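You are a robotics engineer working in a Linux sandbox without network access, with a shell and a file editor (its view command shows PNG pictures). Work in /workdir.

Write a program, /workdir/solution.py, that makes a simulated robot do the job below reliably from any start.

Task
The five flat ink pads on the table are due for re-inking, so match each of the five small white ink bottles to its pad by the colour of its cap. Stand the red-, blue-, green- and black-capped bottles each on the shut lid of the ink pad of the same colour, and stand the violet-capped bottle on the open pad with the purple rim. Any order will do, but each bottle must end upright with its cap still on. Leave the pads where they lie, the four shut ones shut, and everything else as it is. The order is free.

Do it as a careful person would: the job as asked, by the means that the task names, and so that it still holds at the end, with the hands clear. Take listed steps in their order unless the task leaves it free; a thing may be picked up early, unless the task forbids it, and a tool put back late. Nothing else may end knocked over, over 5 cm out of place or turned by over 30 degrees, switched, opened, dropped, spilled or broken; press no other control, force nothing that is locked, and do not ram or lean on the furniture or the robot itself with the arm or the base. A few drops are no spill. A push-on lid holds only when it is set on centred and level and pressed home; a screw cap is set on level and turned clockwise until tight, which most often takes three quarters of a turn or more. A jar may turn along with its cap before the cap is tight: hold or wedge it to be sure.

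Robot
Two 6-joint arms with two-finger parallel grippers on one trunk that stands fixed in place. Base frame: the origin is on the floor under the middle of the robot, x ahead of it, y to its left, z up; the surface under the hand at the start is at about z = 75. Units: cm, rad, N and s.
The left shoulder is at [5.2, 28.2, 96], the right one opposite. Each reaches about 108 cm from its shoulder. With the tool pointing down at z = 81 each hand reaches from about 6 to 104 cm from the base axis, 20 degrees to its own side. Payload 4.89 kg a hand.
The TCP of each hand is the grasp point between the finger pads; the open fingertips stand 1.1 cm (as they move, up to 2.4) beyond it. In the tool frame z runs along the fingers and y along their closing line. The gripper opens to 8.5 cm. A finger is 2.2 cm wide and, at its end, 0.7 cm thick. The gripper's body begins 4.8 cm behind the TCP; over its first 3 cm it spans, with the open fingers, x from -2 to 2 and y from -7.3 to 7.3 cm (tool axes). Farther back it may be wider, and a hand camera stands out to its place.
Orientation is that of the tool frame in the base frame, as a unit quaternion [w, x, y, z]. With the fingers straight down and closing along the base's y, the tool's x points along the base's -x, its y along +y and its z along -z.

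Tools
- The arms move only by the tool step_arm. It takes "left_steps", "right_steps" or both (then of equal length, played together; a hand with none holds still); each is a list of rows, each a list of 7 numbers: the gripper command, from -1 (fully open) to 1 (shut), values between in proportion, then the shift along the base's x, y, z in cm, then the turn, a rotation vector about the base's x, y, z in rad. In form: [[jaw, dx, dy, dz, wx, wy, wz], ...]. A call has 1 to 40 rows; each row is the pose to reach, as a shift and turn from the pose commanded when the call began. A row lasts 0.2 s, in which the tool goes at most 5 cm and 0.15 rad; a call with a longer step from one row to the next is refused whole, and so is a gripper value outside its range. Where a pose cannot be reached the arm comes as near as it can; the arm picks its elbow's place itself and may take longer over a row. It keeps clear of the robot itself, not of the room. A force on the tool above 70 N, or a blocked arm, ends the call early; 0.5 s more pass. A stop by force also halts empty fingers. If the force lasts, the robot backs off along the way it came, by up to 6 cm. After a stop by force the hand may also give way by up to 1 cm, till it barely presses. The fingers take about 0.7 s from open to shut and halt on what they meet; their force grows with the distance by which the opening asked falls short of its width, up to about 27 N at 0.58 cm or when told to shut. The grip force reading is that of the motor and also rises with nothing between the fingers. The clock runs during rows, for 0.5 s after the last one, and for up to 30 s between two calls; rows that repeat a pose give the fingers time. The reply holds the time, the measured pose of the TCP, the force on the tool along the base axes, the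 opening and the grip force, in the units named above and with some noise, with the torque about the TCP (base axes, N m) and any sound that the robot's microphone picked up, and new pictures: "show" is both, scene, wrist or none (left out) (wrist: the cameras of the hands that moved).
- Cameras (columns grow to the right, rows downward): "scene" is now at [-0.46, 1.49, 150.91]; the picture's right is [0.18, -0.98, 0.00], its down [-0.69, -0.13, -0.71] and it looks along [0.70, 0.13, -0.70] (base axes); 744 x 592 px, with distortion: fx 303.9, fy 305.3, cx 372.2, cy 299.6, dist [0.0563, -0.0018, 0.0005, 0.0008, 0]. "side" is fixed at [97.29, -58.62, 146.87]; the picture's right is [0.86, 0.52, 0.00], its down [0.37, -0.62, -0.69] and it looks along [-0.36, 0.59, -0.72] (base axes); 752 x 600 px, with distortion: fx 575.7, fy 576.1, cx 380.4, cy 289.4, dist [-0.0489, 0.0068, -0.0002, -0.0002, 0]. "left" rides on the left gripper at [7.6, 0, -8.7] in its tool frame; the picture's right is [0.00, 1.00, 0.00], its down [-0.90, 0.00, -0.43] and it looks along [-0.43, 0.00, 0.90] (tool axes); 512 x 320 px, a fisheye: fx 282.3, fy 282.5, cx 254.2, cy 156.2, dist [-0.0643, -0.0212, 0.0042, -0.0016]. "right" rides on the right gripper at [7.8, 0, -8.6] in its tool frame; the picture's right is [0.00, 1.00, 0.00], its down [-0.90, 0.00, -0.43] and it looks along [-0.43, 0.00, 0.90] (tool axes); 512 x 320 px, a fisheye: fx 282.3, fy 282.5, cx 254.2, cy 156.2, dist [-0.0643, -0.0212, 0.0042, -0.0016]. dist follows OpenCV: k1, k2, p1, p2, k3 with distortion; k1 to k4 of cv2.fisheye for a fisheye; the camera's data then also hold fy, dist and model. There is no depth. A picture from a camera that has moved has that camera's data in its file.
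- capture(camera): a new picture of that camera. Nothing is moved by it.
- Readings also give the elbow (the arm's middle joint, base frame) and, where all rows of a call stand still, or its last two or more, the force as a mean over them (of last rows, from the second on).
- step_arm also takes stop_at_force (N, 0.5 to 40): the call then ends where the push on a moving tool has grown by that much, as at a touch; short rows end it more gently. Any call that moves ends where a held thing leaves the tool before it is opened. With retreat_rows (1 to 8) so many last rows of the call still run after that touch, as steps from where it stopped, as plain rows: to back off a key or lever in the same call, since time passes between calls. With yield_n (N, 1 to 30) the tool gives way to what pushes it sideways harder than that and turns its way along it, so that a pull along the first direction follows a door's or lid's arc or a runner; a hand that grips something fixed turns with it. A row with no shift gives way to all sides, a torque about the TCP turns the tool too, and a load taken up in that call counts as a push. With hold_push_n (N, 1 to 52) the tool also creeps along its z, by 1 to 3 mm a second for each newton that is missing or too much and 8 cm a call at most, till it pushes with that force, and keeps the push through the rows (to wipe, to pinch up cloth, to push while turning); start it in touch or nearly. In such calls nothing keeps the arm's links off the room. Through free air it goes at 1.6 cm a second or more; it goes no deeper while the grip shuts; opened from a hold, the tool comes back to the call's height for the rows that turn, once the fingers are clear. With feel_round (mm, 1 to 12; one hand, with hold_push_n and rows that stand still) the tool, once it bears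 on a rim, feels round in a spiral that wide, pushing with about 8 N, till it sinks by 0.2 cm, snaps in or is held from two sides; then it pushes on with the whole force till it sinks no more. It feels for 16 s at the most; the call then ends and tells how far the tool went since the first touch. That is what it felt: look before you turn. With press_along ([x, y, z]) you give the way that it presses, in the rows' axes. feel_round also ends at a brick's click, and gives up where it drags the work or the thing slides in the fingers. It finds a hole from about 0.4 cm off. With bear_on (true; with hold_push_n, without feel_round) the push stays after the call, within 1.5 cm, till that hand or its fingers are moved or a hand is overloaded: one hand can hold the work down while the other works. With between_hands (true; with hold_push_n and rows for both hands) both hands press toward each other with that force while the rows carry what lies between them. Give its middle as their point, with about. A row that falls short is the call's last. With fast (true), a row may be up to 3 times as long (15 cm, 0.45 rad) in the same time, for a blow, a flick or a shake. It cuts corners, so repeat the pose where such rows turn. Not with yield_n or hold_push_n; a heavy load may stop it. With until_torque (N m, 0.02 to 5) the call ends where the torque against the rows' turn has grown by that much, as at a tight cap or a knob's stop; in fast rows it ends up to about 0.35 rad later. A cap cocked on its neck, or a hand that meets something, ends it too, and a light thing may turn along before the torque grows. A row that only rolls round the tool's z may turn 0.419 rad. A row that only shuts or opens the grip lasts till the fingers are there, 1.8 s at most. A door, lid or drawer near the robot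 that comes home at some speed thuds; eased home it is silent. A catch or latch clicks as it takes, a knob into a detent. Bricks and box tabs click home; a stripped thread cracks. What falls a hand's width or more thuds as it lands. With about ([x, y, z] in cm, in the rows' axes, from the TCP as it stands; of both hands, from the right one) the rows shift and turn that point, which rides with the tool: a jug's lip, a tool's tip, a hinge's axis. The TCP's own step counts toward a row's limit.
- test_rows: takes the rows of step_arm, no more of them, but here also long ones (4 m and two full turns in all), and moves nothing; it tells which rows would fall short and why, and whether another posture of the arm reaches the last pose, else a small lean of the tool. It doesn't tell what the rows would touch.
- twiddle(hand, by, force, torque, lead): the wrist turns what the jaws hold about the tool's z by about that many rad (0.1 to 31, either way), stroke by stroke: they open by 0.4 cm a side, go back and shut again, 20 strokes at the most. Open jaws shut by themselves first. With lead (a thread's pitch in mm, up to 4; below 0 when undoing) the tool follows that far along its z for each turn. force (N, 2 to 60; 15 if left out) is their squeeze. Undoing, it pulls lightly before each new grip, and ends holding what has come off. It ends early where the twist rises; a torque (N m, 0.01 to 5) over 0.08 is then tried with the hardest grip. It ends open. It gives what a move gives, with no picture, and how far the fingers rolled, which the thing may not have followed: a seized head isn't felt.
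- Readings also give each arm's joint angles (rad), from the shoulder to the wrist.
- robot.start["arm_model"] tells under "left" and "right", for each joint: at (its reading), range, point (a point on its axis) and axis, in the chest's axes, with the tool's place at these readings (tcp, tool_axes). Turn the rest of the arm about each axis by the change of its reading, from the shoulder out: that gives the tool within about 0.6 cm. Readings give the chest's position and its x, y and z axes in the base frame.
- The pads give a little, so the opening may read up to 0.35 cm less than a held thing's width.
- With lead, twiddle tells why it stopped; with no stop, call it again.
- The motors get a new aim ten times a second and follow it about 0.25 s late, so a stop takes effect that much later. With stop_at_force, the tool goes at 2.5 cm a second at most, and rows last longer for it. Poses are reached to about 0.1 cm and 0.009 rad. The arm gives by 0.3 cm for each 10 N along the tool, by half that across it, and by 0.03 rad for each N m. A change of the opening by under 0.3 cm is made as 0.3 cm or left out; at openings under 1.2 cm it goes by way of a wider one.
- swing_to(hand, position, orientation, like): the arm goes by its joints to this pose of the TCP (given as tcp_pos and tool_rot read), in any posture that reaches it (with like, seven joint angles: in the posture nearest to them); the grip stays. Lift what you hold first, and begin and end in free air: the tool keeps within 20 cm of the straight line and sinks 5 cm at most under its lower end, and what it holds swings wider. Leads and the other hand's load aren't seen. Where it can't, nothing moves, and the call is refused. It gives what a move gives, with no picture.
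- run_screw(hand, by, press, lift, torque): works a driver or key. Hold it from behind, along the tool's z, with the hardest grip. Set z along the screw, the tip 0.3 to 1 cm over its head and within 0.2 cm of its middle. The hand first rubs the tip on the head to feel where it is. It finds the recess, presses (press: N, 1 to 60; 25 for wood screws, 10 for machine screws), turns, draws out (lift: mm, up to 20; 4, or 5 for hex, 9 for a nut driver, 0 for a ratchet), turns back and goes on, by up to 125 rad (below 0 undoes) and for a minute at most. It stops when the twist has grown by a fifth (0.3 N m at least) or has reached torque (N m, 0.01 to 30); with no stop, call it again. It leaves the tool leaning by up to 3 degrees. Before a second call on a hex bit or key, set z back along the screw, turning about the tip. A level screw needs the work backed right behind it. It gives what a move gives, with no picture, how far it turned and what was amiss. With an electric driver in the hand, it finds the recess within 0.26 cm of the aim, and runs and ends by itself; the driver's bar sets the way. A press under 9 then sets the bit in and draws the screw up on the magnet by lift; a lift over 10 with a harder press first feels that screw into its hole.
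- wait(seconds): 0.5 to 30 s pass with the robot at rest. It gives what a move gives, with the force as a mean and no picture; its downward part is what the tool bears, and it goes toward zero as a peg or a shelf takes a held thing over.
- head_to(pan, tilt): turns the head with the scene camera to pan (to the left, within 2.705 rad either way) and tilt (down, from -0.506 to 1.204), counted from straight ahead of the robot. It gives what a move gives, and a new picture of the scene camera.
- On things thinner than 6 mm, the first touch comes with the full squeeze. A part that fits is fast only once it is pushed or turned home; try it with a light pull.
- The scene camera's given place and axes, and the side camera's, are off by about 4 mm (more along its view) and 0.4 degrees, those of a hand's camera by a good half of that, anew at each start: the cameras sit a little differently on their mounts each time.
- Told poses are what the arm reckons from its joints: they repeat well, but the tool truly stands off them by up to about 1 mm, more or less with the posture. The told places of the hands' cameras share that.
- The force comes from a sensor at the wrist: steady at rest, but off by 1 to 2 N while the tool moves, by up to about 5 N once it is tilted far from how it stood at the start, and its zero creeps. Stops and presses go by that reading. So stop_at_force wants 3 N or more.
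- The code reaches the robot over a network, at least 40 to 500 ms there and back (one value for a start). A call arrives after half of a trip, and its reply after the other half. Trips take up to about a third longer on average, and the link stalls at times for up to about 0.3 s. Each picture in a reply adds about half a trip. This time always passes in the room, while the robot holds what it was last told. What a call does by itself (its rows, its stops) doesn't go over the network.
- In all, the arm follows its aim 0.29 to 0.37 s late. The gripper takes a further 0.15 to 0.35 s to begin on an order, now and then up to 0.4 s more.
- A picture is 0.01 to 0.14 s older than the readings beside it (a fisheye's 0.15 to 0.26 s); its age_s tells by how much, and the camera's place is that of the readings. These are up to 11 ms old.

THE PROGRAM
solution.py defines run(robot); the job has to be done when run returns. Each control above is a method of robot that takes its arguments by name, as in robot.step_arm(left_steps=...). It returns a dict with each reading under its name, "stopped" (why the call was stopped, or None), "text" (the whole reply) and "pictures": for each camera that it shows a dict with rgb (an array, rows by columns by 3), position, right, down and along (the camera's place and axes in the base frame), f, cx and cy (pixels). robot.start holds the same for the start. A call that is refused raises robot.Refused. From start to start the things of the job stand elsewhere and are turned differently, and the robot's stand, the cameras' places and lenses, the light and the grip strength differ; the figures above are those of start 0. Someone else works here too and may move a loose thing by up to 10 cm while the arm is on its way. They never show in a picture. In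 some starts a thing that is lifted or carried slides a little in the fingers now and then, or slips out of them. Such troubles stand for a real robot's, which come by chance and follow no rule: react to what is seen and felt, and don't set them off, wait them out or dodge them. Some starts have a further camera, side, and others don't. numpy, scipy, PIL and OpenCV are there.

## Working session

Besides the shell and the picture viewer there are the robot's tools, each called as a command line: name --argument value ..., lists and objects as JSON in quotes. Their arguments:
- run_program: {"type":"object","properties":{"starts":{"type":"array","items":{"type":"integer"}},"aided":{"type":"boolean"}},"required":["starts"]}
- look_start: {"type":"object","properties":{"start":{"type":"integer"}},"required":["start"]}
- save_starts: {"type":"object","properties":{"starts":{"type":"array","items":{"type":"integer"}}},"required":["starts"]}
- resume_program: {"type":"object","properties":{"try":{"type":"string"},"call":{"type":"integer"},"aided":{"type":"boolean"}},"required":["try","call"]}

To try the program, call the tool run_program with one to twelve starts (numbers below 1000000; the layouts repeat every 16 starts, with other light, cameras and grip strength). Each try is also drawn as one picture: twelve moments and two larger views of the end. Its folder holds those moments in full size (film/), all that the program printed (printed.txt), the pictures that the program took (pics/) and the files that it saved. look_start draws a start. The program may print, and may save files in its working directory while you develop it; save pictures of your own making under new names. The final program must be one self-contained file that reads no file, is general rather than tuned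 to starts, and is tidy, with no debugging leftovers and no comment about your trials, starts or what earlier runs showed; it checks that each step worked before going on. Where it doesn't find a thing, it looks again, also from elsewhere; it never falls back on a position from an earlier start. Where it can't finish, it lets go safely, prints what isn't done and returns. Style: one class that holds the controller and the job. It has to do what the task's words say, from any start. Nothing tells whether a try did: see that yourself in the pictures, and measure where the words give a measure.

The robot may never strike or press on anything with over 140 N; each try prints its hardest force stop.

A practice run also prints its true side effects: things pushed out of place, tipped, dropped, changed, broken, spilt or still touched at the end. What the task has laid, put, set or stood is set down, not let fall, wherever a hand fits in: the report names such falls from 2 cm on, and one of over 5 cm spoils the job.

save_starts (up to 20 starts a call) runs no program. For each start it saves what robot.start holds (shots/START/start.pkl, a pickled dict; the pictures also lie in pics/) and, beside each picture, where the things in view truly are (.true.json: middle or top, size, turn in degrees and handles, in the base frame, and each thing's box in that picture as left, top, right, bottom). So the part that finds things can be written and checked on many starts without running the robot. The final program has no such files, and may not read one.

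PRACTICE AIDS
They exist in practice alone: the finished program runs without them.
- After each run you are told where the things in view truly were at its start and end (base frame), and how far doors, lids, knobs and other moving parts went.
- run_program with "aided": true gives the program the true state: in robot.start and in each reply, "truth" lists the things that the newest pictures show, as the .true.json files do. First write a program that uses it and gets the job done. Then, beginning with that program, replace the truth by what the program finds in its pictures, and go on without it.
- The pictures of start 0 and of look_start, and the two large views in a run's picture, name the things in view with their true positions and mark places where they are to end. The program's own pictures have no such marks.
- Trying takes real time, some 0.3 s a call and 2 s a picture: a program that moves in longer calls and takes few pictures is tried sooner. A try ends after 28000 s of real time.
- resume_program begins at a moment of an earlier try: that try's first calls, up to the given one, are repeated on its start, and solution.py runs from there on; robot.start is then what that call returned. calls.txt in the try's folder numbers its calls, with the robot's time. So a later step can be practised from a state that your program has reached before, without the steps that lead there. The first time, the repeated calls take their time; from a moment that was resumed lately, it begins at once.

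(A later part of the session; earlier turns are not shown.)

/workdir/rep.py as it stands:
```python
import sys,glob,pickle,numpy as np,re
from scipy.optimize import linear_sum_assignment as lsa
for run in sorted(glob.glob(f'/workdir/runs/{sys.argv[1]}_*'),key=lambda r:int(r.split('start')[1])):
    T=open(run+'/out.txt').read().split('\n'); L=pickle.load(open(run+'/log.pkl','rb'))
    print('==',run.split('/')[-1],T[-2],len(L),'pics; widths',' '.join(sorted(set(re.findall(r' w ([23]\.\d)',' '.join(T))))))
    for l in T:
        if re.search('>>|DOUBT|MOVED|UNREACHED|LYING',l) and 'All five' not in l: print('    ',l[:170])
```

run_program --starts '[37,38,39,40]' --aided true

```text
start 37: the program ran to its end; ended at 319 s after 101 calls; force stops 0; side effects: none; picture: runs/011_start37/film.png
truly, at the start (base frame, cm): roll-on pad ink middle [60.0, -10.0, 79.2], turned -90.0 degrees; hinged ink pad middle [72.4, 29.2, 75.6], turned -29.0 degrees; roll-on pad ink middle [60.0, -22.0, 79.2], turned -90.0 degrees; hinged ink pad middle [71.6, 10.9, 75.6], turned 152.0 degrees; roll-on pad ink middle [60.0, 26.0, 79.2], turned -90.0 degrees; hinged ink pad middle [73.6, -14.1, 75.6], turned 20.0 degrees; roll-on pad ink middle [60.0, 14.0, 79.2], turned -90.0 degrees; hinged ink pad middle [72.6, -33.7, 75.6], turned -126.0 degrees; roll-on pad ink middle [60.0, 2.0, 79.2], turned -90.0 degrees; stamp pad middle [86.2, -15.6, 75.7], turned 144.0 degrees; ink bottle cap middle [60.0, -22.0, 82.5], turned -90.0 degrees; ink bottle cap middle [60.0, 26.0, 82.5], turned -90.0 degrees; black ink pad lid middle [72.5, -33.7, 76.4], turned to -0.0 degrees (shut 0.0, open 125.0); red ink pad lid middle [72.4, 29.1, 76.4], turned to -0.0 degrees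 (shut 0.0, open 125.0); ink bottle cap middle [60.0, -10.0, 82.5], turned -90.0 degrees; green ink pad lid middle [73.6, -14.2, 76.4], turned to -0.0 degrees (shut 0.0, open 125.0)
truly, at the end (base frame, cm): roll-on pad ink middle [72.6, 29.3, 80.9], turned -56.0 degrees; hinged ink pad middle [72.4, 29.2, 75.6], turned -29.0 degrees; roll-on pad ink middle [71.8, 10.8, 80.9], turned -72.0 degrees; hinged ink pad middle [71.6, 10.9, 75.6], turned 152.0 degrees; roll-on pad ink middle [73.7, -14.1, 80.9], turned -113.0 degrees; hinged ink pad middle [73.6, -14.1, 75.6], turned 20.0 degrees; roll-on pad ink middle [72.7, -34.0, 80.9], turned -130.0 degrees; hinged ink pad middle [72.6, -33.7, 75.6], turned -126.0 degrees; roll-on pad ink middle [86.4, -15.6, 80.4], turned -140.0 degrees; stamp pad middle [86.2, -15.6, 75.7], turned 144.0 degrees
truly, parts that move: black ink pad lid turns from 0 (shut) to 125 (open) degrees: -0 at the start, -0 to -0 on the way, -0 at the end; red ink pad lid turns from 0 (shut) to 125 (open) degrees: -0 at the start, -0 to -0 on the way, -0 at the end; green ink pad lid turns from 0 (shut) to 125 (open) degrees: -0 at the start, -0 to -0 on the way, -0 at the end; blue ink pad lid turns from 0 (shut) to 125 (open) degrees: -0 at the start, -0 to -0 on the way, -0 at the end
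Setback: the blue bottle isn't where it was
Setback: the fingers didn't get round the green bottle
All five bottles stand on their pads.

start 38: the program ran to its end; ended at 263 s after 89 calls; force stops 0; side effects: none; picture: runs/011_start38/film.png
truly, at the start (base frame, cm): roll-on pad ink middle [60.0, -15.0, 79.2], turned -90.0 degrees; hinged ink pad middle [69.2, 20.5, 75.6], turned -73.0 degrees; roll-on pad ink middle [60.0, -27.0, 79.2], turned -90.0 degrees; hinged ink pad middle [70.3, 2.9, 75.6], turned -139.0 degrees; roll-on pad ink middle [60.0, 21.0, 79.2], turned -90.0 degrees; hinged ink pad middle [74.9, -10.8, 75.6], turned -57.0 degrees; roll-on pad ink middle [60.0, 9.0, 79.2], turned -90.0 degrees; hinged ink pad middle [72.3, -28.5, 75.6], turned -96.0 degrees; roll-on pad ink middle [60.0, -3.0, 79.2], turned -90.0 degrees; stamp pad middle [94.6, -24.1, 75.7], turned -56.0 degrees; ink bottle cap middle [60.0, 21.0, 82.5], turned -90.0 degrees; ink bottle cap middle [60.0, 9.0, 82.5], turned -90.0 degrees; ink bottle cap middle [60.0, -27.0, 82.5], turned -90.0 degrees; red ink pad lid middle [69.1, 20.5, 76.4], turned to -0.0 degrees (shut 0.0, open 125.0); black ink pad lid middle [72.2, -28.5, 76.4], turned to -0.0 degrees (shut 0.0, open 125.0); ink bottle cap middle [60.0, -3.0, 82.5], turned -90.0 degrees
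truly, at the end (base frame, cm): roll-on pad ink middle [69.4, 20.7, 80.9], turned -60.0 degrees; hinged ink pad middle [69.2, 20.5, 75.6], turned -73.0 degrees; roll-on pad ink middle [70.2, 3.2, 80.9], turned -70.0 degrees; hinged ink pad middle [70.3, 2.9, 75.6], turned -139.0 degrees; roll-on pad ink middle [75.1, -10.6, 80.9], turned -117.0 degrees; hinged ink pad middle [74.9, -10.8, 75.6], turned -57.0 degrees; roll-on pad ink middle [72.4, -28.2, 80.9], turned -122.0 degrees; hinged ink pad middle [72.3, -28.5, 75.6], turned -96.0 degrees; roll-on pad ink middle [94.7, -23.9, 80.4], turned -143.0 degrees; stamp pad middle [94.6, -24.1, 75.7], turned -56.0 degrees
truly, parts that move: red ink pad lid turns from 0 (shut) to 125 (open) degrees: -0 at the start, -0 to -0 on the way, -0 at the end; black ink pad lid turns from 0 (shut) to 125 (open) degrees: -0 at the start, -0 to -0 on the way, -0 at the end; blue ink pad lid turns from 0 (shut) to 125 (open) degrees: -0 at the start, -0 to -0 on the way, -0 at the end; green ink pad lid turns from 0 (shut) to 125 (open) degrees: -0 at the start, -0 to -0 on the way, -0 at the end
Setback: the blue bottle isn't where it was
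Setback: the green bottle has moved
All five bottles stand on their pads.

start 39: the program ran to its end; ended at 288 s after 109 calls; force stops 0; side effects: none; picture: runs/011_start39/film.png
truly, at the start (base frame, cm): roll-on pad ink middle [60.0, -5.0, 79.2], turned -90.0 degrees; hinged ink pad middle [71.9, 26.4, 75.6], turned -91.0 degrees; roll-on pad ink middle [60.0, -17.0, 79.2], turned -90.0 degrees; hinged ink pad middle [75.1, 9.7, 75.6], turned -70.0 degrees; roll-on pad ink middle [60.0, 31.0, 79.2], turned -90.0 degrees; hinged ink pad middle [72.7, -8.0, 75.6], turned -79.0 degrees; roll-on pad ink middle [60.0, 19.0, 79.2], turned -90.0 degrees; hinged ink pad middle [69.1, -21.6, 75.6], turned -18.0 degrees; roll-on pad ink middle [60.0, 7.0, 79.2], turned -90.0 degrees; stamp pad middle [86.7, -11.1, 75.7], turned 94.0 degrees; ink bottle cap middle [60.0, 19.0, 82.5], turned -90.0 degrees; ink bottle cap middle [60.0, 31.0, 82.5], turned -90.0 degrees; ink bottle cap middle [60.0, 7.0, 82.5], turned -90.0 degrees; black ink pad lid middle [69.1, -21.7, 76.4], turned to -0.0 degrees (shut 0.0, open 125.0); ink bottle cap middle [60.0, -17.0, 82.5], turned -90.0 degrees; red ink pad lid middle [71.8, 26.4, 76.4], turned to -0.0 degrees (shut 0.0, open 125.0)
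truly, at the end (base frame, cm): roll-on pad ink middle [71.9, 26.7, 80.9], turned 137.0 degrees; hinged ink pad middle [71.9, 26.4, 75.6], turned -91.0 degrees; roll-on pad ink middle [75.2, 9.5, 80.9], turned -80.0 degrees; hinged ink pad middle [75.5, 9.8, 75.6], turned -71.0 degrees; roll-on pad ink middle [72.8, -8.0, 80.9], turned -144.0 degrees; hinged ink pad middle [72.7, -8.0, 75.6], turned -79.0 degrees; roll-on pad ink middle [68.6, -21.8, 80.9], turned -121.0 degrees; hinged ink pad middle [69.1, -21.6, 75.6], turned -18.0 degrees; roll-on pad ink middle [86.8, -11.3, 80.4], turned -140.0 degrees; stamp pad middle [86.7, -11.1, 75.7], turned 94.0 degrees
truly, parts that move: black ink pad lid turns from 0 (shut) to 125 (open) degrees: -0 at the start, -0 to -0 on the way, -0 at the end; red ink pad lid turns from 0 (shut) to 125 (open) degrees: -0 at the start, -0 to -0 on the way, -0 at the end; blue ink pad lid turns from 0 (shut) to 125 (open) degrees: -0 at the start, -0 to -0 on the way, -0 at the end; green ink pad lid turns from 0 (shut) to 125 (open) degrees: -0 at the start, -0 to -0 on the way, -0 at the end
Setback: the fingers didn't get round the green bottle
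Setback: the red bottle isn't where it was
Setback: the red bottle slipped from the fingers
All five bottles stand on their pads.

start 40: the program ran to its end; ended at 252 s after 99 calls; force stops 0; side effects: none; picture: runs/011_start40/film.png
truly, at the start (base frame, cm): roll-on pad ink middle [55.0, -10.0, 79.2], turned -90.0 degrees; hinged ink pad middle [67.2, 34.2, 75.6], turned -92.0 degrees; roll-on pad ink middle [55.0, -22.0, 79.2], turned -90.0 degrees; hinged ink pad middle [68.6, 8.9, 75.6], turned -171.0 degrees; roll-on pad ink middle [55.0, 26.0, 79.2], turned -90.0 degrees; hinged ink pad middle [67.2, -4.2, 75.6], turned -34.0 degrees; roll-on pad ink middle [55.0, 14.0, 79.2], turned -90.0 degrees; hinged ink pad middle [69.0, -26.6, 75.6], turned -172.0 degrees; roll-on pad ink middle [55.0, 2.0, 79.2], turned -90.0 degrees; stamp pad middle [86.4, -6.1, 75.7], turned -10.0 degrees; ink bottle cap middle [55.0, -22.0, 82.5], turned -90.0 degrees; ink bottle cap middle [55.0, 26.0, 82.5], turned -90.0 degrees; ink bottle cap middle [55.0, -10.0, 82.5], turned -90.0 degrees; ink bottle cap middle [55.0, 14.0, 82.5], turned -90.0 degrees; black ink pad lid middle [69.0, -26.5, 76.4], turned to -0.0 degrees (shut 0.0, open 125.0); red ink pad lid middle [67.1, 34.2, 76.4], turned to -0.0 degrees (shut 0.0, open 125.0)
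truly, at the end (base frame, cm): roll-on pad ink middle [67.2, 34.4, 80.9], turned -49.0 degrees; hinged ink pad middle [67.2, 34.2, 75.6], turned -92.0 degrees; roll-on pad ink middle [68.4, 8.9, 80.9], turned -74.0 degrees; hinged ink pad middle [68.6, 8.9, 75.6], turned -171.0 degrees; roll-on pad ink middle [67.6, -3.9, 80.9], turned -112.0 degrees; hinged ink pad middle [67.2, -4.2, 75.6], turned -34.0 degrees; roll-on pad ink middle [69.0, -26.5, 80.9], turned -125.0 degrees; hinged ink pad middle [69.0, -26.6, 75.6], turned -172.0 degrees; roll-on pad ink middle [86.3, -6.0, 80.4], turned -136.0 degrees; stamp pad middle [86.4, -6.1, 75.7], turned -10.0 degrees; ink bottle cap middle [67.2, 34.4, 84.1], turned -49.0 degrees
truly, parts that move: black ink pad lid turns from 0 (shut) to 125 (open) degrees: -0 at the start, -0 to -0 on the way, -0 at the end; red ink pad lid turns from 0 (shut) to 125 (open) degrees: -0 at the start, -0 to -0 on the way, -0 at the end; blue ink pad lid turns from 0 (shut) to 125 (open) degrees: -0 at the start, -0 to -0 on the way, -0 at the end; green ink pad lid turns from 0 (shut) to 125 (open) degrees: -0 at the start, -0 to -0 on the way, -0 at the end
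Setback: the fingers didn't get round the violet bottle
All five bottles stand on their pads.
```

```bash
cd /workdir; python rep.py 011 | cut -c1-150 | uniq | head -100
```

```text
== 011_start37 time 318.4 52 pics; widths 2.9 3.0
     >> STALE carry pad violet [4.25 6.54]
      pic 8 carry 0.3s 8 DOUBT pad violet
      pic 10 look_for_pad 0.3s 9 MOVED pad violet [90.28 -9.07 75.65  2.51  0.  ]->[ 85.93 -15.52  75.65   2.52   0.  ]
     >> STALE hover bottle blue [-4.54 -4.3 ]
      pic 15 travel 0.3s 9 DOUBT bottle blue
     >> Setback: the blue bottle isn't where it was
      pic 16 travel 0.3s 10 MOVED bottle blue [ 55.56 -26.48  79.4    0.     0.  ]->[ 59.83 -21.93  79.4    0.     0.  ]
     >> STALE carry pad black [ 1.53 -4.41]
      pic 25 carry 0.6s 8 DOUBT pad black
      pic 26 look_for_pad 0.6s 9 MOVED pad black [ 74.06 -38.03  75.85   4.06   0.  ]->[ 72.55 -33.93  75.85   4.09   0.  ]
     >> STALE pick bottle green [1.41 4.78]
      pic 31 pick 0.3s 9 DOUBT bottle green
     >> Setback: the fingers didn't get round the green bottle
      pic 32 travel 0.3s 10 MOVED bottle green [61.51 30.68 79.4   0.    0.  ]->[60.  26.  79.4  0.   0. ]
     >> STALE lower pad red [5.43 3.42]
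      pic 43 lower 0.3s 8 DOUBT pad red
      pic 44 look_for_pad 0.3s 9 MOVED pad red [77.95 32.57 75.85  5.8   0.  ]->[72.52 29.3  75.85  5.77  0.  ]
== 011_start38 time 262.6 44 pics; widths 2.9
     >> STALE lower pad violet [-3.13 -0.59]
      pic 6 lower 0.3s 9 MOVED pad violet [ 91.87 -24.6   75.65   2.18   0.  ]->[ 94.85 -23.85  75.65   2.16   0.  ]
     >> STALE hover bottle blue [-2.6  -9.16]
      pic 10 travel 0.3s 9 DOUBT bottle blue
     >> Setback: the blue bottle isn't where it was
      pic 11 travel 0.4s 10 MOVED bottle blue [ 57.26 -36.04  79.4    0.     0.  ]->[ 60.14 -26.9   79.4    0.     0.  ]
     >> STALE carry pad black [2.52 6.3 ]
      pic 20 carry 0.8s 8 DOUBT pad black
      pic 21 look_for_pad 1.1s 9 MOVED pad black [ 74.89 -22.32  75.85   4.59   0.  ]->[ 72.38 -28.17  75.85   4.61   0.  ]
     >> STALE pick bottle green [-1.31 -3.65]
      pic 26 pick 0.4s 10 MOVED bottle green [58.7 17.6 79.4  0.   0. ]->[59.9 21.2 79.4  0.   0. ]
     >> Setback: the green bottle has moved
     >> STALE carry pad red [2.1  2.33]
      pic 36 carry 0.4s 8 DOUBT pad red
      pic 37 look_for_pad 0.4s 9 MOVED pad red [71.52 23.09 75.85  4.99  0.  ]->[69.3  20.7  75.85  5.    0.  ]
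== 011_start39 time 288.1 54 pics; widths 2.9 3.0
     >> STALE lower pad violet [-4.18 -7.78]
      pic 6 lower 0.3s 9 MOVED pad violet [ 82.52 -18.78  75.65   1.66   0.  ]->[ 86.66 -11.38  75.65   1.68   0.  ]
     >> STALE carry pad blue [-4.32 -0.48]
      pic 12 carry 0.4s 9 MOVED pad blue [70.85  9.01 75.85  5.06  0.  ]->[75.07  9.45 75.85  5.08  0.  ]
     >> STALE carry pad black [-1.85  2.52]
      pic 20 carry 0.5s 8 DOUBT pad black
      pic 21 look_for_pad 0.7s 9 MOVED pad black [ 67.06 -19.04  75.85   5.95   0.  ]->[ 68.92 -21.62  75.85   5.98   0.  ]
     >> STALE pick bottle green [3.41 1.07]
      pic 27 pick 0.3s 9 DOUBT bottle green
     >> Setback: the fingers didn't get round the green bottle
      pic 29 travel 0.4s 10 MOVED bottle green [63.5  31.96 79.4   0.    0.  ]->[59.9  30.76 79.4   0.    0.  ]
     >> STALE hover bottle red [-1.72  5.41]
      pic 37 travel 0.4s 9 DOUBT bottle red
     >> Setback: the red bottle isn't where it was
      pic 39 travel 0.4s 10 MOVED bottle red [58.01  0.59 79.4   0.    0.  ]->[59.93 -5.   79.4   0.    0.  ]
     >> Setback: the red bottle slipped from the fingers
      pic 43 travel 0.4s 10 MOVED bottle red [65.31 10.59 79.4   0.    0.  ]->[63.    8.3  76.5   0.93  1.57]
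== 011_start40 time 251.7 50 pics; widths 2.9 3.0
     >> STALE pick bottle violet [4.84 0.81]
      pic 5 pick 0.5s 9 DOUBT bottle violet
     >> Setback: the fingers didn't get round the violet bottle
      pic 6 travel 0.7s 10 MOVED bottle violet [59.84  3.19 79.4   0.    0.  ]->[55.1   2.48 79.4   0.    0.  ]
     >> STALE lower pad blue [-2.57  1.83]
      pic 18 deliver 0.5s 10 MOVED pad blue [65.91 11.01 75.85  3.3   0.  ]->[68.52  9.14 75.85  3.3   0.  ]
     >> STALE carry pad black [6.15 7.25]
      pic 26 carry 0.6s 8 DOUBT pad black
      pic 28 look_for_pad 0.8s 9 MOVED pad black [ 75.37 -19.28  75.85   3.28   0.  ]->[ 69.24 -26.41  75.85   3.28   0.  ]
     >> STALE hover bottle green [-4.73  7.41]
      pic 33 travel 0.4s 10 MOVED bottle green [50.27 33.81 79.4   0.    0.  ]->[55.24 26.31 79.4   0.    0.  ]
     >> STALE carry pad red [ 2.82 -3.29]
      pic 42 carry 0.3s 8 DOUBT pad red
      pic 43 look_for_pad 0.4s 9 MOVED pad red [70.37 31.02 75.85  4.68  0.  ]->[67.3  34.32 75.85  4.68  0.  ]
```

```bash
cd /workdir && cat build.sh && wc -l part_*.py && cat part_head.py part_tail.py
```

```text
#!/bin/bash
cd /workdir
cat part_head.py part_job.py part_see.py > body.py
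if [ "$1" = final ]; then cat body.py part_tail.py > solution.py; else cat body.py harness.py "$@" > solution.py; fi
python -m py_compile solution.py && wc -l solution.py
   48 part_head.py
  539 part_job.py
  496 part_job_v1.py
  372 part_see.py
  269 part_see_v1.py
    4 part_tail.py
 1728 total
"""Stand each of five ink bottles on the ink pad that has the colour of its cap.

Things are found in the hand cameras' pictures by fitting their paint and their edges.
A thing's pose is [x, y, z, yaw, tilt] of its middle.  A hand's pose is
[x, y, z, turn, lean]: the fingers always close along a level line, `turn` is the angle
between the camera's side of the hand and the direction away from the arm's base, and
`lean` tips the fingers toward the camera's side.  Units: cm, rad, N.
"""
import heapq
from itertools import islice, product
from types import SimpleNamespace

import cv2
import numpy as np
from scipy.sparse.csgraph import dijkstra
from scipy.spatial.transform import Rotation

COLOURS = ("violet", "blue", "black", "green", "red")
THINGS = tuple(product(("pad", "bottle"), COLOURS))
HUES = {"red": 6.0, "violet": 77.0, "blue": 117.0, "green": -152.0}
WHITE, INK, BORDER, OUTLINE = range(4)
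UP = np.array([0.0, 0.0, 1.0])

# The table, and the things on it about their middles.
TABLE = 75.0
AREA = ((40.0, 116.0), (-62.0, 62.0))
BOTTLE_RADIUS, CAP_RADIUS, BOTTLE_HALF = 1.5, 1.38, 4.4
BOTTLE_BANDS = ((-4.4, -3.7, WHITE), (-3.7, -2.5, INK), (-2.5, 1.85, WHITE), (1.85, 4.4, INK))
SHUT_PAD, OPEN_PAD = (5.2, 3.4, 0.85), (4.3, 3.0, 0.65)
LABEL = (-4.45, 4.45, -1.0, 2.75)

# How well a picture must match to confirm a thing where it is expected, and to find it anew.
# A pad's label looks a little like a lying bottle, so that has to match better.
CONFIRM = {"pad": 0.70, "bottle": 0.77}
DISCOVER = {"pad": 0.77, "bottle": 0.84}
LYING_HANDICAP = 0.04
MAX_BLUR = 100.0

# The arms.
SIDES = {"right": 1, "left": -1}
ARM_LENGTH, WRIST_ASIDE, WRIST_LINK, WRIST_LENGTH = 81.7, 13.4, 10.0, 24.2
FULL_OPENING, NARROW_OPENING = 8.5, 5.2
TURN, LEAN = 0.2, 0.5
TURNS = TURN + np.arange(12) * 0.5
LYING_LEANS = (-0.8, -0.45, 0.0, 0.35, 0.6, 0.8)
HOVER = np.array([-4.0, 0.0, -11.0])
FREE_HEIGHT, CARRY_HEIGHT = TABLE + 15.0, TABLE + 11.0
ATTEMPTS = 8


def run(robot):
    Job(robot).run()
```

```bash
cd /workdir && sed -n 1,330p part_job.py
```

```text
class Job:
    """Finds the bottles and the pads, moves the arms and does the job."""

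    def __init__(self, robot):
        self.robot, self.readings = robot, robot.start
        chest, model = np.array(robot.start["chest position"]), robot.start["arm_model"]
        self.bases = {hand: chest + model[hand]["point"][0] for hand in SIDES}
        self.shapes = {(kind, colour): self.bottle_shape() if kind == "bottle" else
                       self.pad_shape(self.half_size(colour), labelled=colour != "violet")
                       for kind, colour in THINGS}
        self.clouds = {opening: self.hand_cloud(opening) for opening in (FULL_OPENING, NARROW_OPENING)}
        self.pads, self.bottles = {}, {}
        self.poses = {"pad": self.pads, "bottle": self.bottles}
        self.sure = {}       # the things that aren't in doubt, each with the blur it was seen with
        self.landmarks = {}  # where each thing was first seen: the table lies between these places
        self.leniency = 0.0
        self.openings = dict.fromkeys(SIDES, FULL_OPENING)
        self.hand = None     # the hand at work; the other one is parked
        self.hold = None     # the grasp on the bottle that is in that hand
        self.tried = []      # the last grasp aimed at in each attempt, so that the next one differs

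    # ------------------------------------------------------------------ the job

    def run(self):
        attempts = dict.fromkeys(COLOURS, 0)
        self.attempt(self.survey)
        while True:
            if all(self.placed(colour) or attempts[colour] == ATTEMPTS for colour in COLOURS):
                self.sure.clear()
                self.attempt(self.survey)
            todo = [colour for colour in COLOURS if not self.placed(colour) and attempts[colour] < ATTEMPTS]
            if not todo:
                break
            colour = min(todo, key=lambda c: (attempts[c] // 4, self.in_the_way(c)))
            attempts[colour] += 1
            self.attempt(self.shift, colour)
        self.attempt(self.use, None)
        undone = [colour for colour in COLOURS if not self.placed(colour)]
        print(f"Not on its pad: the bottle for {', '.join(undone)}." if undone else
              "All five bottles stand on their pads.")

    def attempt(self, step, *arguments):
        """Do a step; if it fails, get the hand empty and into free air."""
        for action in (lambda: step(*arguments), self.put_aside, self.let_go):
            try:
                return action()
            except (RuntimeError, self.robot.Refused) as trouble:
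                print(f"Setback: {trouble}")

    @staticmethod
    def require(condition, trouble):
        if not condition:
            raise RuntimeError(trouble)

    def placed(self, colour):
        if ("pad", colour) not in self.sure or ("bottle", colour) not in self.sure:
            return False
        bottle = self.bottles[colour]
        return bottle[4] == 0 and self.pad_distance(colour, bottle[:2]) < -BOTTLE_RADIUS - 0.3

    def in_the_way(self, colour):
        """Whether another bottle has to be taken from this pad first."""
        return colour in self.pads and any(self.pad_distance(colour, bottle[:2]) < BOTTLE_RADIUS
                                           for other, bottle in self.bottles.items() if other != colour)

    def survey(self):
        for thing in THINGS:
            self.find(thing)

    def shift(self, colour):
        """Make room round a bottle, and take it to its pad or to a place that is handier for that."""
        for kind in self.poses:
            self.require(self.find((kind, colour)), f"the {colour} {kind} isn't to be seen")
        if self.placed(colour):
            return
        for other in list(self.bottles):
            self.find(("bottle", other), looks=3)
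        for taken in self.blockers(colour) + [colour]:
            grasp, put = self.line_up(taken, aside=taken != colour)
            self.pick(grasp)
            self.deliver(put)

    def line_up(self, colour, aside):
        """Hover before a bottle, planning anew till a close picture agrees with the plan."""
        hover, earlier = None, self.tried
        for _ in range(6):
            self.require(("bottle", colour) in self.sure, f"the {colour} bottle isn't where it was")
            grasp, put = self.choose(self.grasps(colour, earlier), aside)
            self.tried = earlier + [grasp]
            last, hover = hover, self.hover(grasp.hand, grasp.pose)
            if last is not None and grasp.hand == self.hand and self.alike(last, hover):
                return grasp, put
            self.travel(grasp.hand, hover, look=True, opening=grasp.opening)
        raise RuntimeError(f"the {colour} bottle doesn't keep still")

    @staticmethod
    def alike(one, other, distance=2.5, angle=0.2):
        return np.linalg.norm(one[:3] - other[:3]) < distance and np.abs(one[3:] - other[3:]).max() < angle

    def pick(self, grasp):
        """Feel down round a bottle, centre on it by a picture, and grip it."""
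        colour, planned = grasp.colour, self.bottles[grasp.colour]
        self.openings[self.hand] = grasp.opening
        touched = self.move([self.hover(self.hand, grasp.pose), grasp.pose], 1.0, touch=5, look=True)
        self.sure.pop(("bottle", colour), None)
        self.require(not touched, f"the fingers didn't get round the {colour} bottle")
        seen = self.bottles[colour]
        shift = seen[:3] - planned[:3]
        self.require(np.linalg.norm(shift) < 2 and self.frames(seen)[:, 2] @ self.frames(planned)[:, 2] > 0.95,
                     f"the {colour} bottle has moved")
        if np.linalg.norm(shift[:2]) > 0.3:
            self.move([grasp.pose + [*shift[:2], 0, 0, 0]], 0.5, touch=5)
        self.require(2.4 < self.grip(0.0) < 3.3, f"the grip on the {colour} bottle failed")
        self.hold = grasp
        del self.bottles[colour]

    def deliver(self, put):
        """Carry the held bottle to its goal, set it down and look at how it stands."""
        hold = self.hold
        for _ in range(4):
            if self.carry(put) and self.lower(put):
                break
        else:
            raise RuntimeError(f"the {hold.colour} bottle can't be set down where it belongs")
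        self.release(put)
        self.move([self.hover(self.hand, self.where(self.hand))], 2.0, look=True)

    def carry(self, put):
        """Take the held bottle over its goal; False if the goal is no longer there."""
        pad = ("pad", self.hold.colour)
        self.lift(put.height)
        if put.spot is None and pad not in self.sure:
            self.look_for_pad(put)
        for short in (8.0, 0.0, 0.0):
            start, goal = self.where(self.hand), self.put_pose(self.hold, put)
            if np.linalg.norm(goal[:2] - start[:2]) < 0.4 and self.alike(start, [*start[:3], *goal[3:]]):
                break
            path = [pose for pose in self.steps(self.hand, self.route(start, goal), 2.5)
                    if np.linalg.norm(pose[:2] - goal[:2]) >= short]
            if path:
                self.move(path, 2.6, look=put.spot is None)
                self.lift(put.height)
            if put.spot is None and pad not in self.sure:
                return False
        return True

    def lift(self, height):
        """Bring the held bottle to its carrying height, or higher if it has slid down to its cap."""
        for _ in range(2):
            pose, width = self.where(self.hand), self.readings[self.hand + "_grip_width"]
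            wanted = height + (2.0 if width < 2 * CAP_RADIUS + 0.05 else 0.0)
            if abs(pose[2] - wanted) > 0.5:
                self.move([[*pose[:2], wanted, *pose[3:]]], 2.5)

    def look_for_pad(self, put):
        """Look round for a pad that has been moved, with its bottle in the hand."""
        colour = self.hold.colour
        x, y = self.pads[colour][:2]
        for back, aside in ((9, 0), (16, 0), (2, 8), (2, -8)):
            start, pose = self.where(self.hand), self.put_pose(self.hold, put)
            pose = self.drawn_in(self.hand, [x - back, y + aside, *pose[2:]])
            self.lift(max(start[2], FREE_HEIGHT + 6))
            self.move([[*pose[:2], self.where(self.hand)[2], *pose[3:]]], 2.5, look=True)
            if ("pad", colour) in self.sure:
                return
        raise RuntimeError(f"the {colour} pad isn't to be seen")

    def lower(self, put):
        """Feel down till the held bottle rests; False if it doesn't come to rest on its goal."""
        goal, last = self.put_pose(self.hold, put), np.inf
        for _ in range(4):
            touched = self.move([goal - [0, 0, 1.2, 0, 0]], 0.25, touch=3, look=put.spot is None)
            height = self.where(self.hand)[2]
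            if put.spot is None and (not touched or ("pad", self.hold.colour) not in self.sure
                                     or np.linalg.norm(self.put_pose(self.hold, put)[:2] - goal[:2]) > 1.0):
                return False
            if height < goal[2] + 0.7 or height > last - 0.5:
                return True
            last = height
        return False

    def release(self, put):
        hold, pose = self.hold, self.where(self.hand)
        tool = self.tool(self.hand, pose)
        axis = tool @ hold.axis
        self.hold = None
        self.bottles[hold.colour] = self.rested(np.array(
            [*(pose[:3] + tool @ hold.offset), np.arctan2(axis[1], axis[0]), 0 if put.standing else np.pi / 2]))
        self.grip(NARROW_OPENING)

    def put_aside(self):
        """Set a held bottle down on a free spot, and take the hand up."""
        if self.hold:
            self.deliver(self.choose([self.hold], aside=True)[1])
        self.let_go()

    def let_go(self):
        """Set a held bottle down right here, open the fingers and take the hand up."""
        if self.hand:
            pose = self.where(self.hand)
            if self.hold:
                self.move([[*pose[:2], TABLE + 2, *pose[3:]]], 0.25, touch=3)
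                self.release(SimpleNamespace(standing=True))
            elif self.openings[self.hand] < NARROW_OPENING:
                self.grip(NARROW_OPENING)
            self.move([self.raised(self.where(self.hand))])

    # ------------------------------------------------------------------ planning

    def blockers(self, colour):
        """The nearest other bottles, as many as have to go before this one can be moved."""
        here, grasps, gone = self.bottles[colour][:2], self.grasps(colour, []), {}
        others = sorted(set(self.bottles) - {colour}, key=lambda c: np.linalg.norm(self.bottles[c][:2] - here))
        while not (possible := any(self.plans(grasps, aside=False))) and others:
            other = others.pop(0)
            gone[other] = self.bottles.pop(other)
        self.bottles.update(gone)
        return list(gone) if possible else []

    def choose(self, grasps, aside):
        """The easiest plan that the arm says it can follow."""
        for grasp, put in islice(self.plans(grasps, aside), 40):
            if self.reaches(grasp, put):
                return grasp, put
        raise RuntimeError(f"there is no way to move the {grasps[0].colour} bottle")

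    def plans(self, grasps, aside):
        """Yield each usable grasp with its best way to put down, the easiest pair first."""
        colour = grasps[0].colour
        spots = self.free_spots(colour) + ([] if aside else [None])
        queue = sorted((grasp.cost, index, None) for index, grasp in enumerate(grasps))
        while queue and queue[0][0] < np.inf:
            cost, index, best = heapq.heappop(queue)
            grasp, least = grasps[index], np.inf
            if best:
                yield grasp, best
                continue
            cost += 0 if self.hold else self.strain(grasp.hand, grasp.pose, grasp.opening, colour)
            for put in self.puts(grasp, spots) if cost < np.inf else ():
                if put.cost < least:
                    put.cost += self.strain(grasp.hand, self.put_pose(grasp, put), NARROW_OPENING, colour)
                if put.cost < least:
                    best, least = put, put.cost
            heapq.heappush(queue, (cost + least, index, best))

    def grasps(self, colour, tried):
        """All ways to take a bottle, each with a cost for being out of the ordinary or tried before."""
        grasps, bottle = [], self.bottles[colour]
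        for hand in SIDES:
            for pose, held, pitch, shallow, opening, cost in (
                    self.lying_grips if bottle[4] else self.standing_grips)(hand, bottle):
                tool = self.tool(hand, pose)
                cost += (0.5 * (hand != self.hand) + 0.2 * (FULL_OPENING - opening)
                         + 2 * sum(old.hand == hand and self.alike(old.pose, pose, 1.0, 0.6) for old in tried))
                grasps.append(SimpleNamespace(
                    colour=colour, hand=hand, pose=pose, pitch=pitch, shallow=shallow, opening=opening, cost=cost,
                    offset=(held[:3] - pose[:3]) @ tool, axis=self.frames(held)[:, 2] @ tool,
                    hull=(self.bottle_hull(held) - pose[:3]) @ tool))
        return grasps

    def standing_grips(self, hand, bottle):
        """Grips round the middle, a little short of the axis so that the palm clears the cap."""
        for turn, lean, opening in product(TURNS, (LEAN, 0.85), self.clouds):
            pose = np.array([*bottle[:3], turn, lean])
            pose[:2] -= self.tool(hand, pose)[:2, 2]
            yield pose, bottle, 0.0, False, opening, 4 * (lean - LEAN) + 0.4 * turn

    def lying_grips(self, hand, bottle):
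        """Grips just clear of the ground, or shallow ones that clear a pad; skewed ones turn the bottle."""
        present = self.where(hand)[3]
        for sense, along, (lean, shallow), (skew, opening) in product(
                (1, -1), (-0.3, -2.0, 1.0), [(0.0, True)] + [(lean, False) for lean in LYING_LEANS],
                [(0.0, NARROW_OPENING)] + [(skew, FULL_OPENING) for skew in (0.0, -0.45, 0.45)]):
            pinch = bottle[:3] + along * self.frames(bottle)[:, 2]
            held = bottle + [0, 0, 0, skew, 0]
            held[:3] = pinch - along * self.frames(held)[:, 2]
            pose = np.array([*pinch, self.turn(hand, pinch, held[3] + np.pi * (sense < 0)), -sense * lean])
            floor = max(self.ground(bottle[:2]), TABLE + 2 * SHUT_PAD[2] - 0.1 if shallow else 0)
            height = floor + 0.3 + self.fingertip(3.0) * np.cos(lean) + 1.1 * np.sin(abs(lean))
            pose[:3] -= self.tool(hand, pose)[:, 2] * max(height - pinch[2], 0) / np.cos(lean)
            if -0.05 < pose[3] < 2 * np.pi - 0.45:
                yield (pose, held, sense * bottle[4], shallow, opening,
                       0.4 * abs(along + 0.3) + 3 * shallow + 12 * abs(skew) + 0.2 * abs(pose[3] - present))

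    def puts(self, grasp, spots):
        """Ways to put a bottle down: standing on its pad (no spot) or on a spot, or lying handier there."""
        puts, upright, sense = [], grasp.pose[4] + grasp.pitch, np.sign(grasp.pitch)
        for spot, turn in product(spots, TURNS):
            cost = 0.3 * abs(turn - grasp.pose[3]) + (0 if spot is None else 8)
            if abs(upright) < 1.05 and not grasp.shallow:
                puts.append(SimpleNamespace(spot=spot, turn=turn, lean=upright, standing=True,
                                            height=CARRY_HEIGHT + 2.0 * abs(sense),
                                            cost=cost + self.ramp(abs(upright), 0.85, 1.05)))
            if sense and spot is not None:
                puts.append(SimpleNamespace(spot=spot, turn=turn, lean=upright - sense * np.pi / 2, standing=False,
                                            height=grasp.pose[2] + 2.4 + 8 * abs(grasp.pose[4]),
                                            cost=cost + 3 + 1.5 * sense * np.cos(turn)))
        return sorted(puts, key=lambda put: put.cost)

    def put_pose(self, grasp, put):
        """The hand's pose with the bottle resting on its goal."""
        xy = self.pads[grasp.colour][:2] if put.spot is None else put.spot
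        floor = TABLE + (2 * self.half_size(grasp.colour)[2] if put.spot is None else 0)
        pose = np.array([*xy, floor + (BOTTLE_HALF if put.standing else BOTTLE_RADIUS), put.turn, put.lean])
        pose[:3] -= self.tool(grasp.hand, pose) @ grasp.offset
        return pose

    def hover(self, hand, pose):
        """The pose from which a hand closes in on a bottle, and to which it draws back."""
        return pose + [*self.tool(hand, pose) @ HOVER, 0, 0]

    def stretch(self, hand, pose):
        """How far the wrist's first joint is from the shoulder."""
        return np.linalg.norm(self.knuckle(hand, pose)[0] - self.bases[hand])

    def drawn_in(self, hand, pose):
        """A pose, shifted toward the arm's base as far as it takes to be in easy reach."""
        pose = np.array(pose, float)
        while self.stretch(hand, pose) > 0.87 * ARM_LENGTH:
            pose[:2] += 0.02 * (self.bases[hand][:2] - pose[:2])
        return pose

    def strain(self, hand, pose, opening, colour):
        """A cost that grows as the hand, on its way in to a pose, nears other things or the end of its reach."""
        hover = self.hover(hand, pose)
        stretches = [self.stretch(hand, place) / ARM_LENGTH for place in (pose, hover, self.raised(pose))]
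        if min(stretches) < 0.3 or max(stretches) > 0.995:
            return np.inf
```

```bash
cd /workdir && sed -n 330,540p part_job.py
```

```text
            return np.inf
        points = np.vstack([pose[:3] + self.clouds[opening] @ self.tool(hand, pose).T,
                            self.knuckle_cloud(hand, pose), self.knuckle_cloud(hand, hover)])
        points = points[points[:, 2] < FREE_HEIGHT]
        gaps = [np.maximum(self.pad_distance(other, points[:, :2]) - 0.8,
                           points[:, 2] - TABLE - 2 * self.half_size(other)[2]).min() for other in self.pads]
        for other, bottle in self.bottles.items():
            if other != colour:
                x, y, z = ((points - bottle[:3]) @ self.frames(bottle)).T
                gaps.append(np.maximum(np.hypot(x, y) - BOTTLE_RADIUS, np.abs(z) - BOTTLE_HALF).min() - 0.8)
        if min(*gaps, points[:, 2].min() - TABLE) < 0.05:
            return np.inf
        return 4 * self.ramp(min(gaps), 2.0, 0.0) ** 2 + 4 * self.ramp(max(stretches), 0.63, 0.98) ** 3

    def reaches(self, grasp, put):
        """Ask the arm whether it can follow a plan through."""
        hand, goal = grasp.hand, self.put_pose(grasp, put)
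        self.use(hand)
        start, hover = self.where(hand), self.hover(hand, grasp.pose)
        corners = [start] if self.hold else [start, *self.flight(hand, hover), grasp.pose]
        corners += [[*pose[:2], put.height, *pose[3:]] for pose in (corners[-1], goal)]
        corners += [goal, self.hover(hand, goal)]
        rows = self.rows(hand, start, self.steps(hand, corners, 40.0, 0.6))
        reply = self.robot.test_rows(**{hand + "_steps": rows})
        return not reply.get(hand + " hand would fall short")

    def table_grid(self):
        """Places that lie between the things, and so on the table."""
        outline = cv2.convexHull(np.array(list(self.landmarks.values()), np.float32))
        return np.array([xy for xy in product(*(np.arange(*span, 3.0) for span in AREA))
                         if cv2.pointPolygonTest(outline, xy, True) > -2.5])

    def free_spots(self, colour):
        """A few places with room for a bottle, near it and toward the middle of the things."""
        grid = self.table_grid()
        here = self.bottles[colour] if colour in self.bottles else self.where(self.hand)
        room = np.min([self.pad_distance(other, grid) for other in self.pads]
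                      + [np.linalg.norm(grid - bottle[:2], axis=1) - 6
                         for other, bottle in self.bottles.items() if other != colour], axis=0)
        cost = (0.1 * np.linalg.norm(grid - here[:2], axis=1) + 0.03 * np.linalg.norm(grid - grid.mean(0), axis=1)
                - np.minimum(room, 6.5))
        spots = []
        for k in np.argsort(cost):
            if len(spots) < 3 and room[k] > 3 and all(np.linalg.norm(grid[k] - spot) > 8 for spot in spots):
                spots.append(grid[k])
        return spots

    def route(self, start, goal):
        """Level legs that keep clear of the other bottles, turning the hand evenly on the way."""
        nodes = np.vstack([start[:2], goal[:2], self.table_grid()])
        legs = nodes[None] - nodes[:, None]
        lengths = np.linalg.norm(legs, axis=2)
        costs = lengths + 1
        for bottle in self.bottles.values():
            toward = (bottle[:2] - nodes)[:, None]
            share = np.clip((toward * legs).sum(2) / np.maximum(lengths ** 2, 1e-9), 0, 1)
            costs += 0.3 * np.maximum(9 - np.linalg.norm(share[..., None] * legs - toward, axis=2), 0) ** 3
        before, chain = dijkstra(costs, indices=1, return_predecessors=True)[1], [0]
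        while chain[-1] != 1:
            chain.append(before[chain[-1]])
        way = np.cumsum([0, *lengths[chain[:-1], chain[1:]] + 1e-6])
        return [[*nodes[k], start[2], *start[3:] + (goal[3:] - start[3:]) * gone / way[-1]]
                for k, gone in zip(chain, way)]

    # ------------------------------------------------------------------ the arms

    def bearing(self, hand, xy):
        return np.arctan2(xy[1] - self.bases[hand][1], xy[0] - self.bases[hand][0])

    def turn(self, hand, xy, yaw):
        """A hand's turn for a yaw, within the range of its last joint."""
        return (SIDES[hand] * (yaw - self.bearing(hand, xy)) + 0.25) % (2 * np.pi) - 0.25

    def tool(self, hand, pose):
        """The tool's axes (as columns) at a hand's pose."""
        return self.frames([0, 0, 0, self.bearing(hand, pose) + SIDES[hand] * pose[3] + np.pi, pose[4] + np.pi])

    def where(self, hand):
        tcp = self.readings[hand + "_tcp_pos"]
        tool = Rotation.from_quat(np.roll(self.readings[hand + "_tool_rot"], -1)).as_matrix()
        return np.array([*tcp, self.turn(hand, tcp, np.arctan2(tool[0, 1], -tool[1, 1])),
                         np.arctan2(tool[2, 0], -tool[2, 2])])

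    @staticmethod
    def raised(pose):
        return np.array([*pose[:2], max(pose[2], FREE_HEIGHT), *pose[3:]])

    @staticmethod
    def fingertip(opening):
        """How far the fingertips stand beyond the TCP."""
        return 2.4 - 1.3 * (opening / FULL_OPENING) ** 2

    @staticmethod
    def box(*faces):
        """The corners of a box in the tool's axes, from its two faces, each (x span, y span, z)."""
        return np.array([(x, y, z) for xs, ys, z in faces for x, y in product(xs, ys)], float)

    def finger_boxes(self, opening):
        tip, gap = self.fingertip(opening), opening / 2
        finger = self.box(((-1.2, 1.2), (gap - 0.1, gap + 0.8), tip + 0.1),
                          ((-1.2, 1.2), (gap - 0.1, gap + 1.6), tip - 3.9))
        links = self.box(((-2, 2), (gap - 0.2, gap + 3), tip - 3.6), ((-2, 2), (1.2, 7.3), -6))
        return [box * [1, side, 1] for box in (finger, links) for side in (1, -1)]

    def hand_cloud(self, opening):
        """Points of the space that a hand sweeps from its hover to a grip."""
        body = self.box(((-2, 2), (-7.3, 7.3), -4.8), ((-4, 4), (-5, 5), -12))
        wrist = self.box(((-4, 4), (-4, 4), -12), ((-5.5, 5.5), (-5.5, 5.5), -30))
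        camera = self.box(((5.8, 9.6), (-2, 2), -7.6), ((4, 10.6), (-2, 2), -12.5))
        shares = [(1 - t, t) for t in np.linspace(0, 1, 4)]
        weights = np.array([np.einsum("i,j,k", *mix).ravel() for mix in product(shares, repeat=3)])
        opened = np.vstack([weights @ box for box in self.finger_boxes(opening) + [body, wrist, camera]])
        return np.vstack([weights @ box for box in self.finger_boxes(2 * BOTTLE_RADIUS)]
                         + [opened + share * HOVER for share in np.linspace(0, 1, 5)])

    def knuckle(self, hand, pose):
        """The wrist's first joint, and the axes of the upright plane in which the arm bends."""
        ahead = self.tool(hand, pose)[:, 2]
        wrist = pose[:3] - WRIST_LENGTH * ahead
        swing = np.arcsin(min(WRIST_ASIDE / np.linalg.norm((wrist - self.bases[hand])[:2]), 1))
        plane = self.frames([0, 0, 0, self.bearing(hand, wrist) - SIDES[hand] * swing, 0])
        pitch = np.arctan2(ahead @ plane[:, 0], -ahead[2])
        link = [WRIST_LINK * np.cos(pitch), SIDES[hand] * WRIST_ASIDE, WRIST_LINK * np.sin(pitch)]
        return wrist - plane @ link, plane

    def knuckle_cloud(self, hand, pose):
        """Points under that joint, which hangs low where the hand leans outward."""
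        knuckle, plane = self.knuckle(hand, pose)
        return knuckle + list(product(range(-6, 7, 3), SIDES[hand] * np.arange(-6, 20, 3), [-6])) @ plane.T

    def flight(self, hand, goal):
        """Corners of an empty hand's way above the bottles; it makes a wide turn upright, half way."""
        start, end = self.raised(self.where(hand)), self.raised(goal)
        middle = self.drawn_in(hand, (start + end) * [0.5, 0.5, 0.5, 0, 0])
        turns = (start[3], end[3]) if abs(end[3] - start[3]) > 1.2 else ()
        return [start, *(middle + [0, 0, 0, turn, 0] for turn in turns), end, goal]

    def steps(self, hand, corners, stride, angle=0.13):
        """Poses along straight legs from corner to corner, at most `stride` and `angle` apart."""
        poses, corners = [], np.array(corners, float)
        for start, end in zip(corners, corners[1:]):
            change = end - start
            way = np.linspace(start, end, 11).T
            swing = 10 * np.abs(np.diff(self.bearing(hand, way) + SIDES[hand] * way[3])).max()
            count = int(np.ceil(max(np.linalg.norm(change[:3]) / stride, np.hypot(swing, change[4]) / angle) - 1e-6))
            poses += [start + change * (k + 1) / count for k in range(count)]
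        return poses

    def rows(self, hand, start, poses):
        """Poses as rows for the arm, with rotation vectors that run on past half a turn."""
        jaw, first = 1 - 2 * self.openings[hand] / FULL_OPENING, self.tool(hand, start)
        rows, last = [], np.zeros(3)
        for pose in poses:
            short = Rotation.from_matrix(self.tool(hand, pose) @ first.T).as_rotvec()
            long = short * (1 - 2 * np.pi / max(np.linalg.norm(short), 1e-6))
            last = min(short, long, key=lambda vector: np.linalg.norm(vector - last))
            rows.append([jaw, *(pose[:3] - start[:3]).tolist(), *last.tolist()])
        return rows

    def move(self, corners, stride=4.0, touch=None, look=False):
        """Move the working hand through these poses; True if it ends early at a touch."""
        hand = self.hand
        poses = self.steps(hand, [self.where(hand), *corners], stride) or [self.where(hand)]
        while poses:
            count = 38 if np.ptp(np.array(poses)[:38, 3:], axis=0).sum() < 1.0 else 20
            batch, poses = poses[:count], poses[count:]
            options = {"stop_at_force": touch} if touch else {}
            if look and not poses:
                options["show"] = "wrist"
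            self.command(self.rows(hand, self.where(hand), batch + batch[-1:]), **options)
            stopped = self.readings["stopped"]
            self.require(touch or not stopped, f"the {hand} arm was stopped: {stopped}")
            if stopped:
                break
            self.require(np.linalg.norm(self.where(hand)[:3] - batch[-1][:3]) < 1.0, f"the {hand} arm fell short")
        if look:
            pictures = self.readings.get("pictures") or self.robot.capture(camera=hand)["pictures"]
            self.observe(hand, pictures[hand])
        return bool(stopped)

    def command(self, rows, **options):
        """Play rows with the working hand, and check that a held bottle is still there."""
        self.readings = self.robot.step_arm(**{self.hand + "_steps": rows}, **options)
        if self.hold and self.readings[self.hand + "_grip_width"] < 2.0:
            colour, self.hold = self.hold.colour, None
            self.bottles[colour] = self.rested(np.array([*self.where(self.hand)[:3], 0, 0]))
            raise RuntimeError(f"the {colour} bottle slipped from the fingers")

    def grip(self, opening):
        """Set the fingers' opening, and give the width that they come to."""
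        self.openings[self.hand] = opening
        pose = self.where(self.hand)
        self.command(self.rows(self.hand, pose, [pose, pose]))
        return self.readings[self.hand + "_grip_width"]

    def use(self, hand):
        """Make this the working hand, with any other parked beside the robot."""
        for other in SIDES:
            park = np.array([38.0, -55.0 * SIDES[other], TABLE + 33, 0.7, 0.0])
            if other != hand and not self.alike(self.where(other), park):
                self.hand, self.openings[other] = other, FULL_OPENING
                self.move(self.flight(other, park))
        self.hand = hand

    def travel(self, hand, pose, look=False, opening=FULL_OPENING):
        """Take an empty hand to a pose, by way of the free air above the bottles."""
        self.use(hand)
        self.openings[hand] = opening
        self.move(self.flight(hand, pose), look=look)
```

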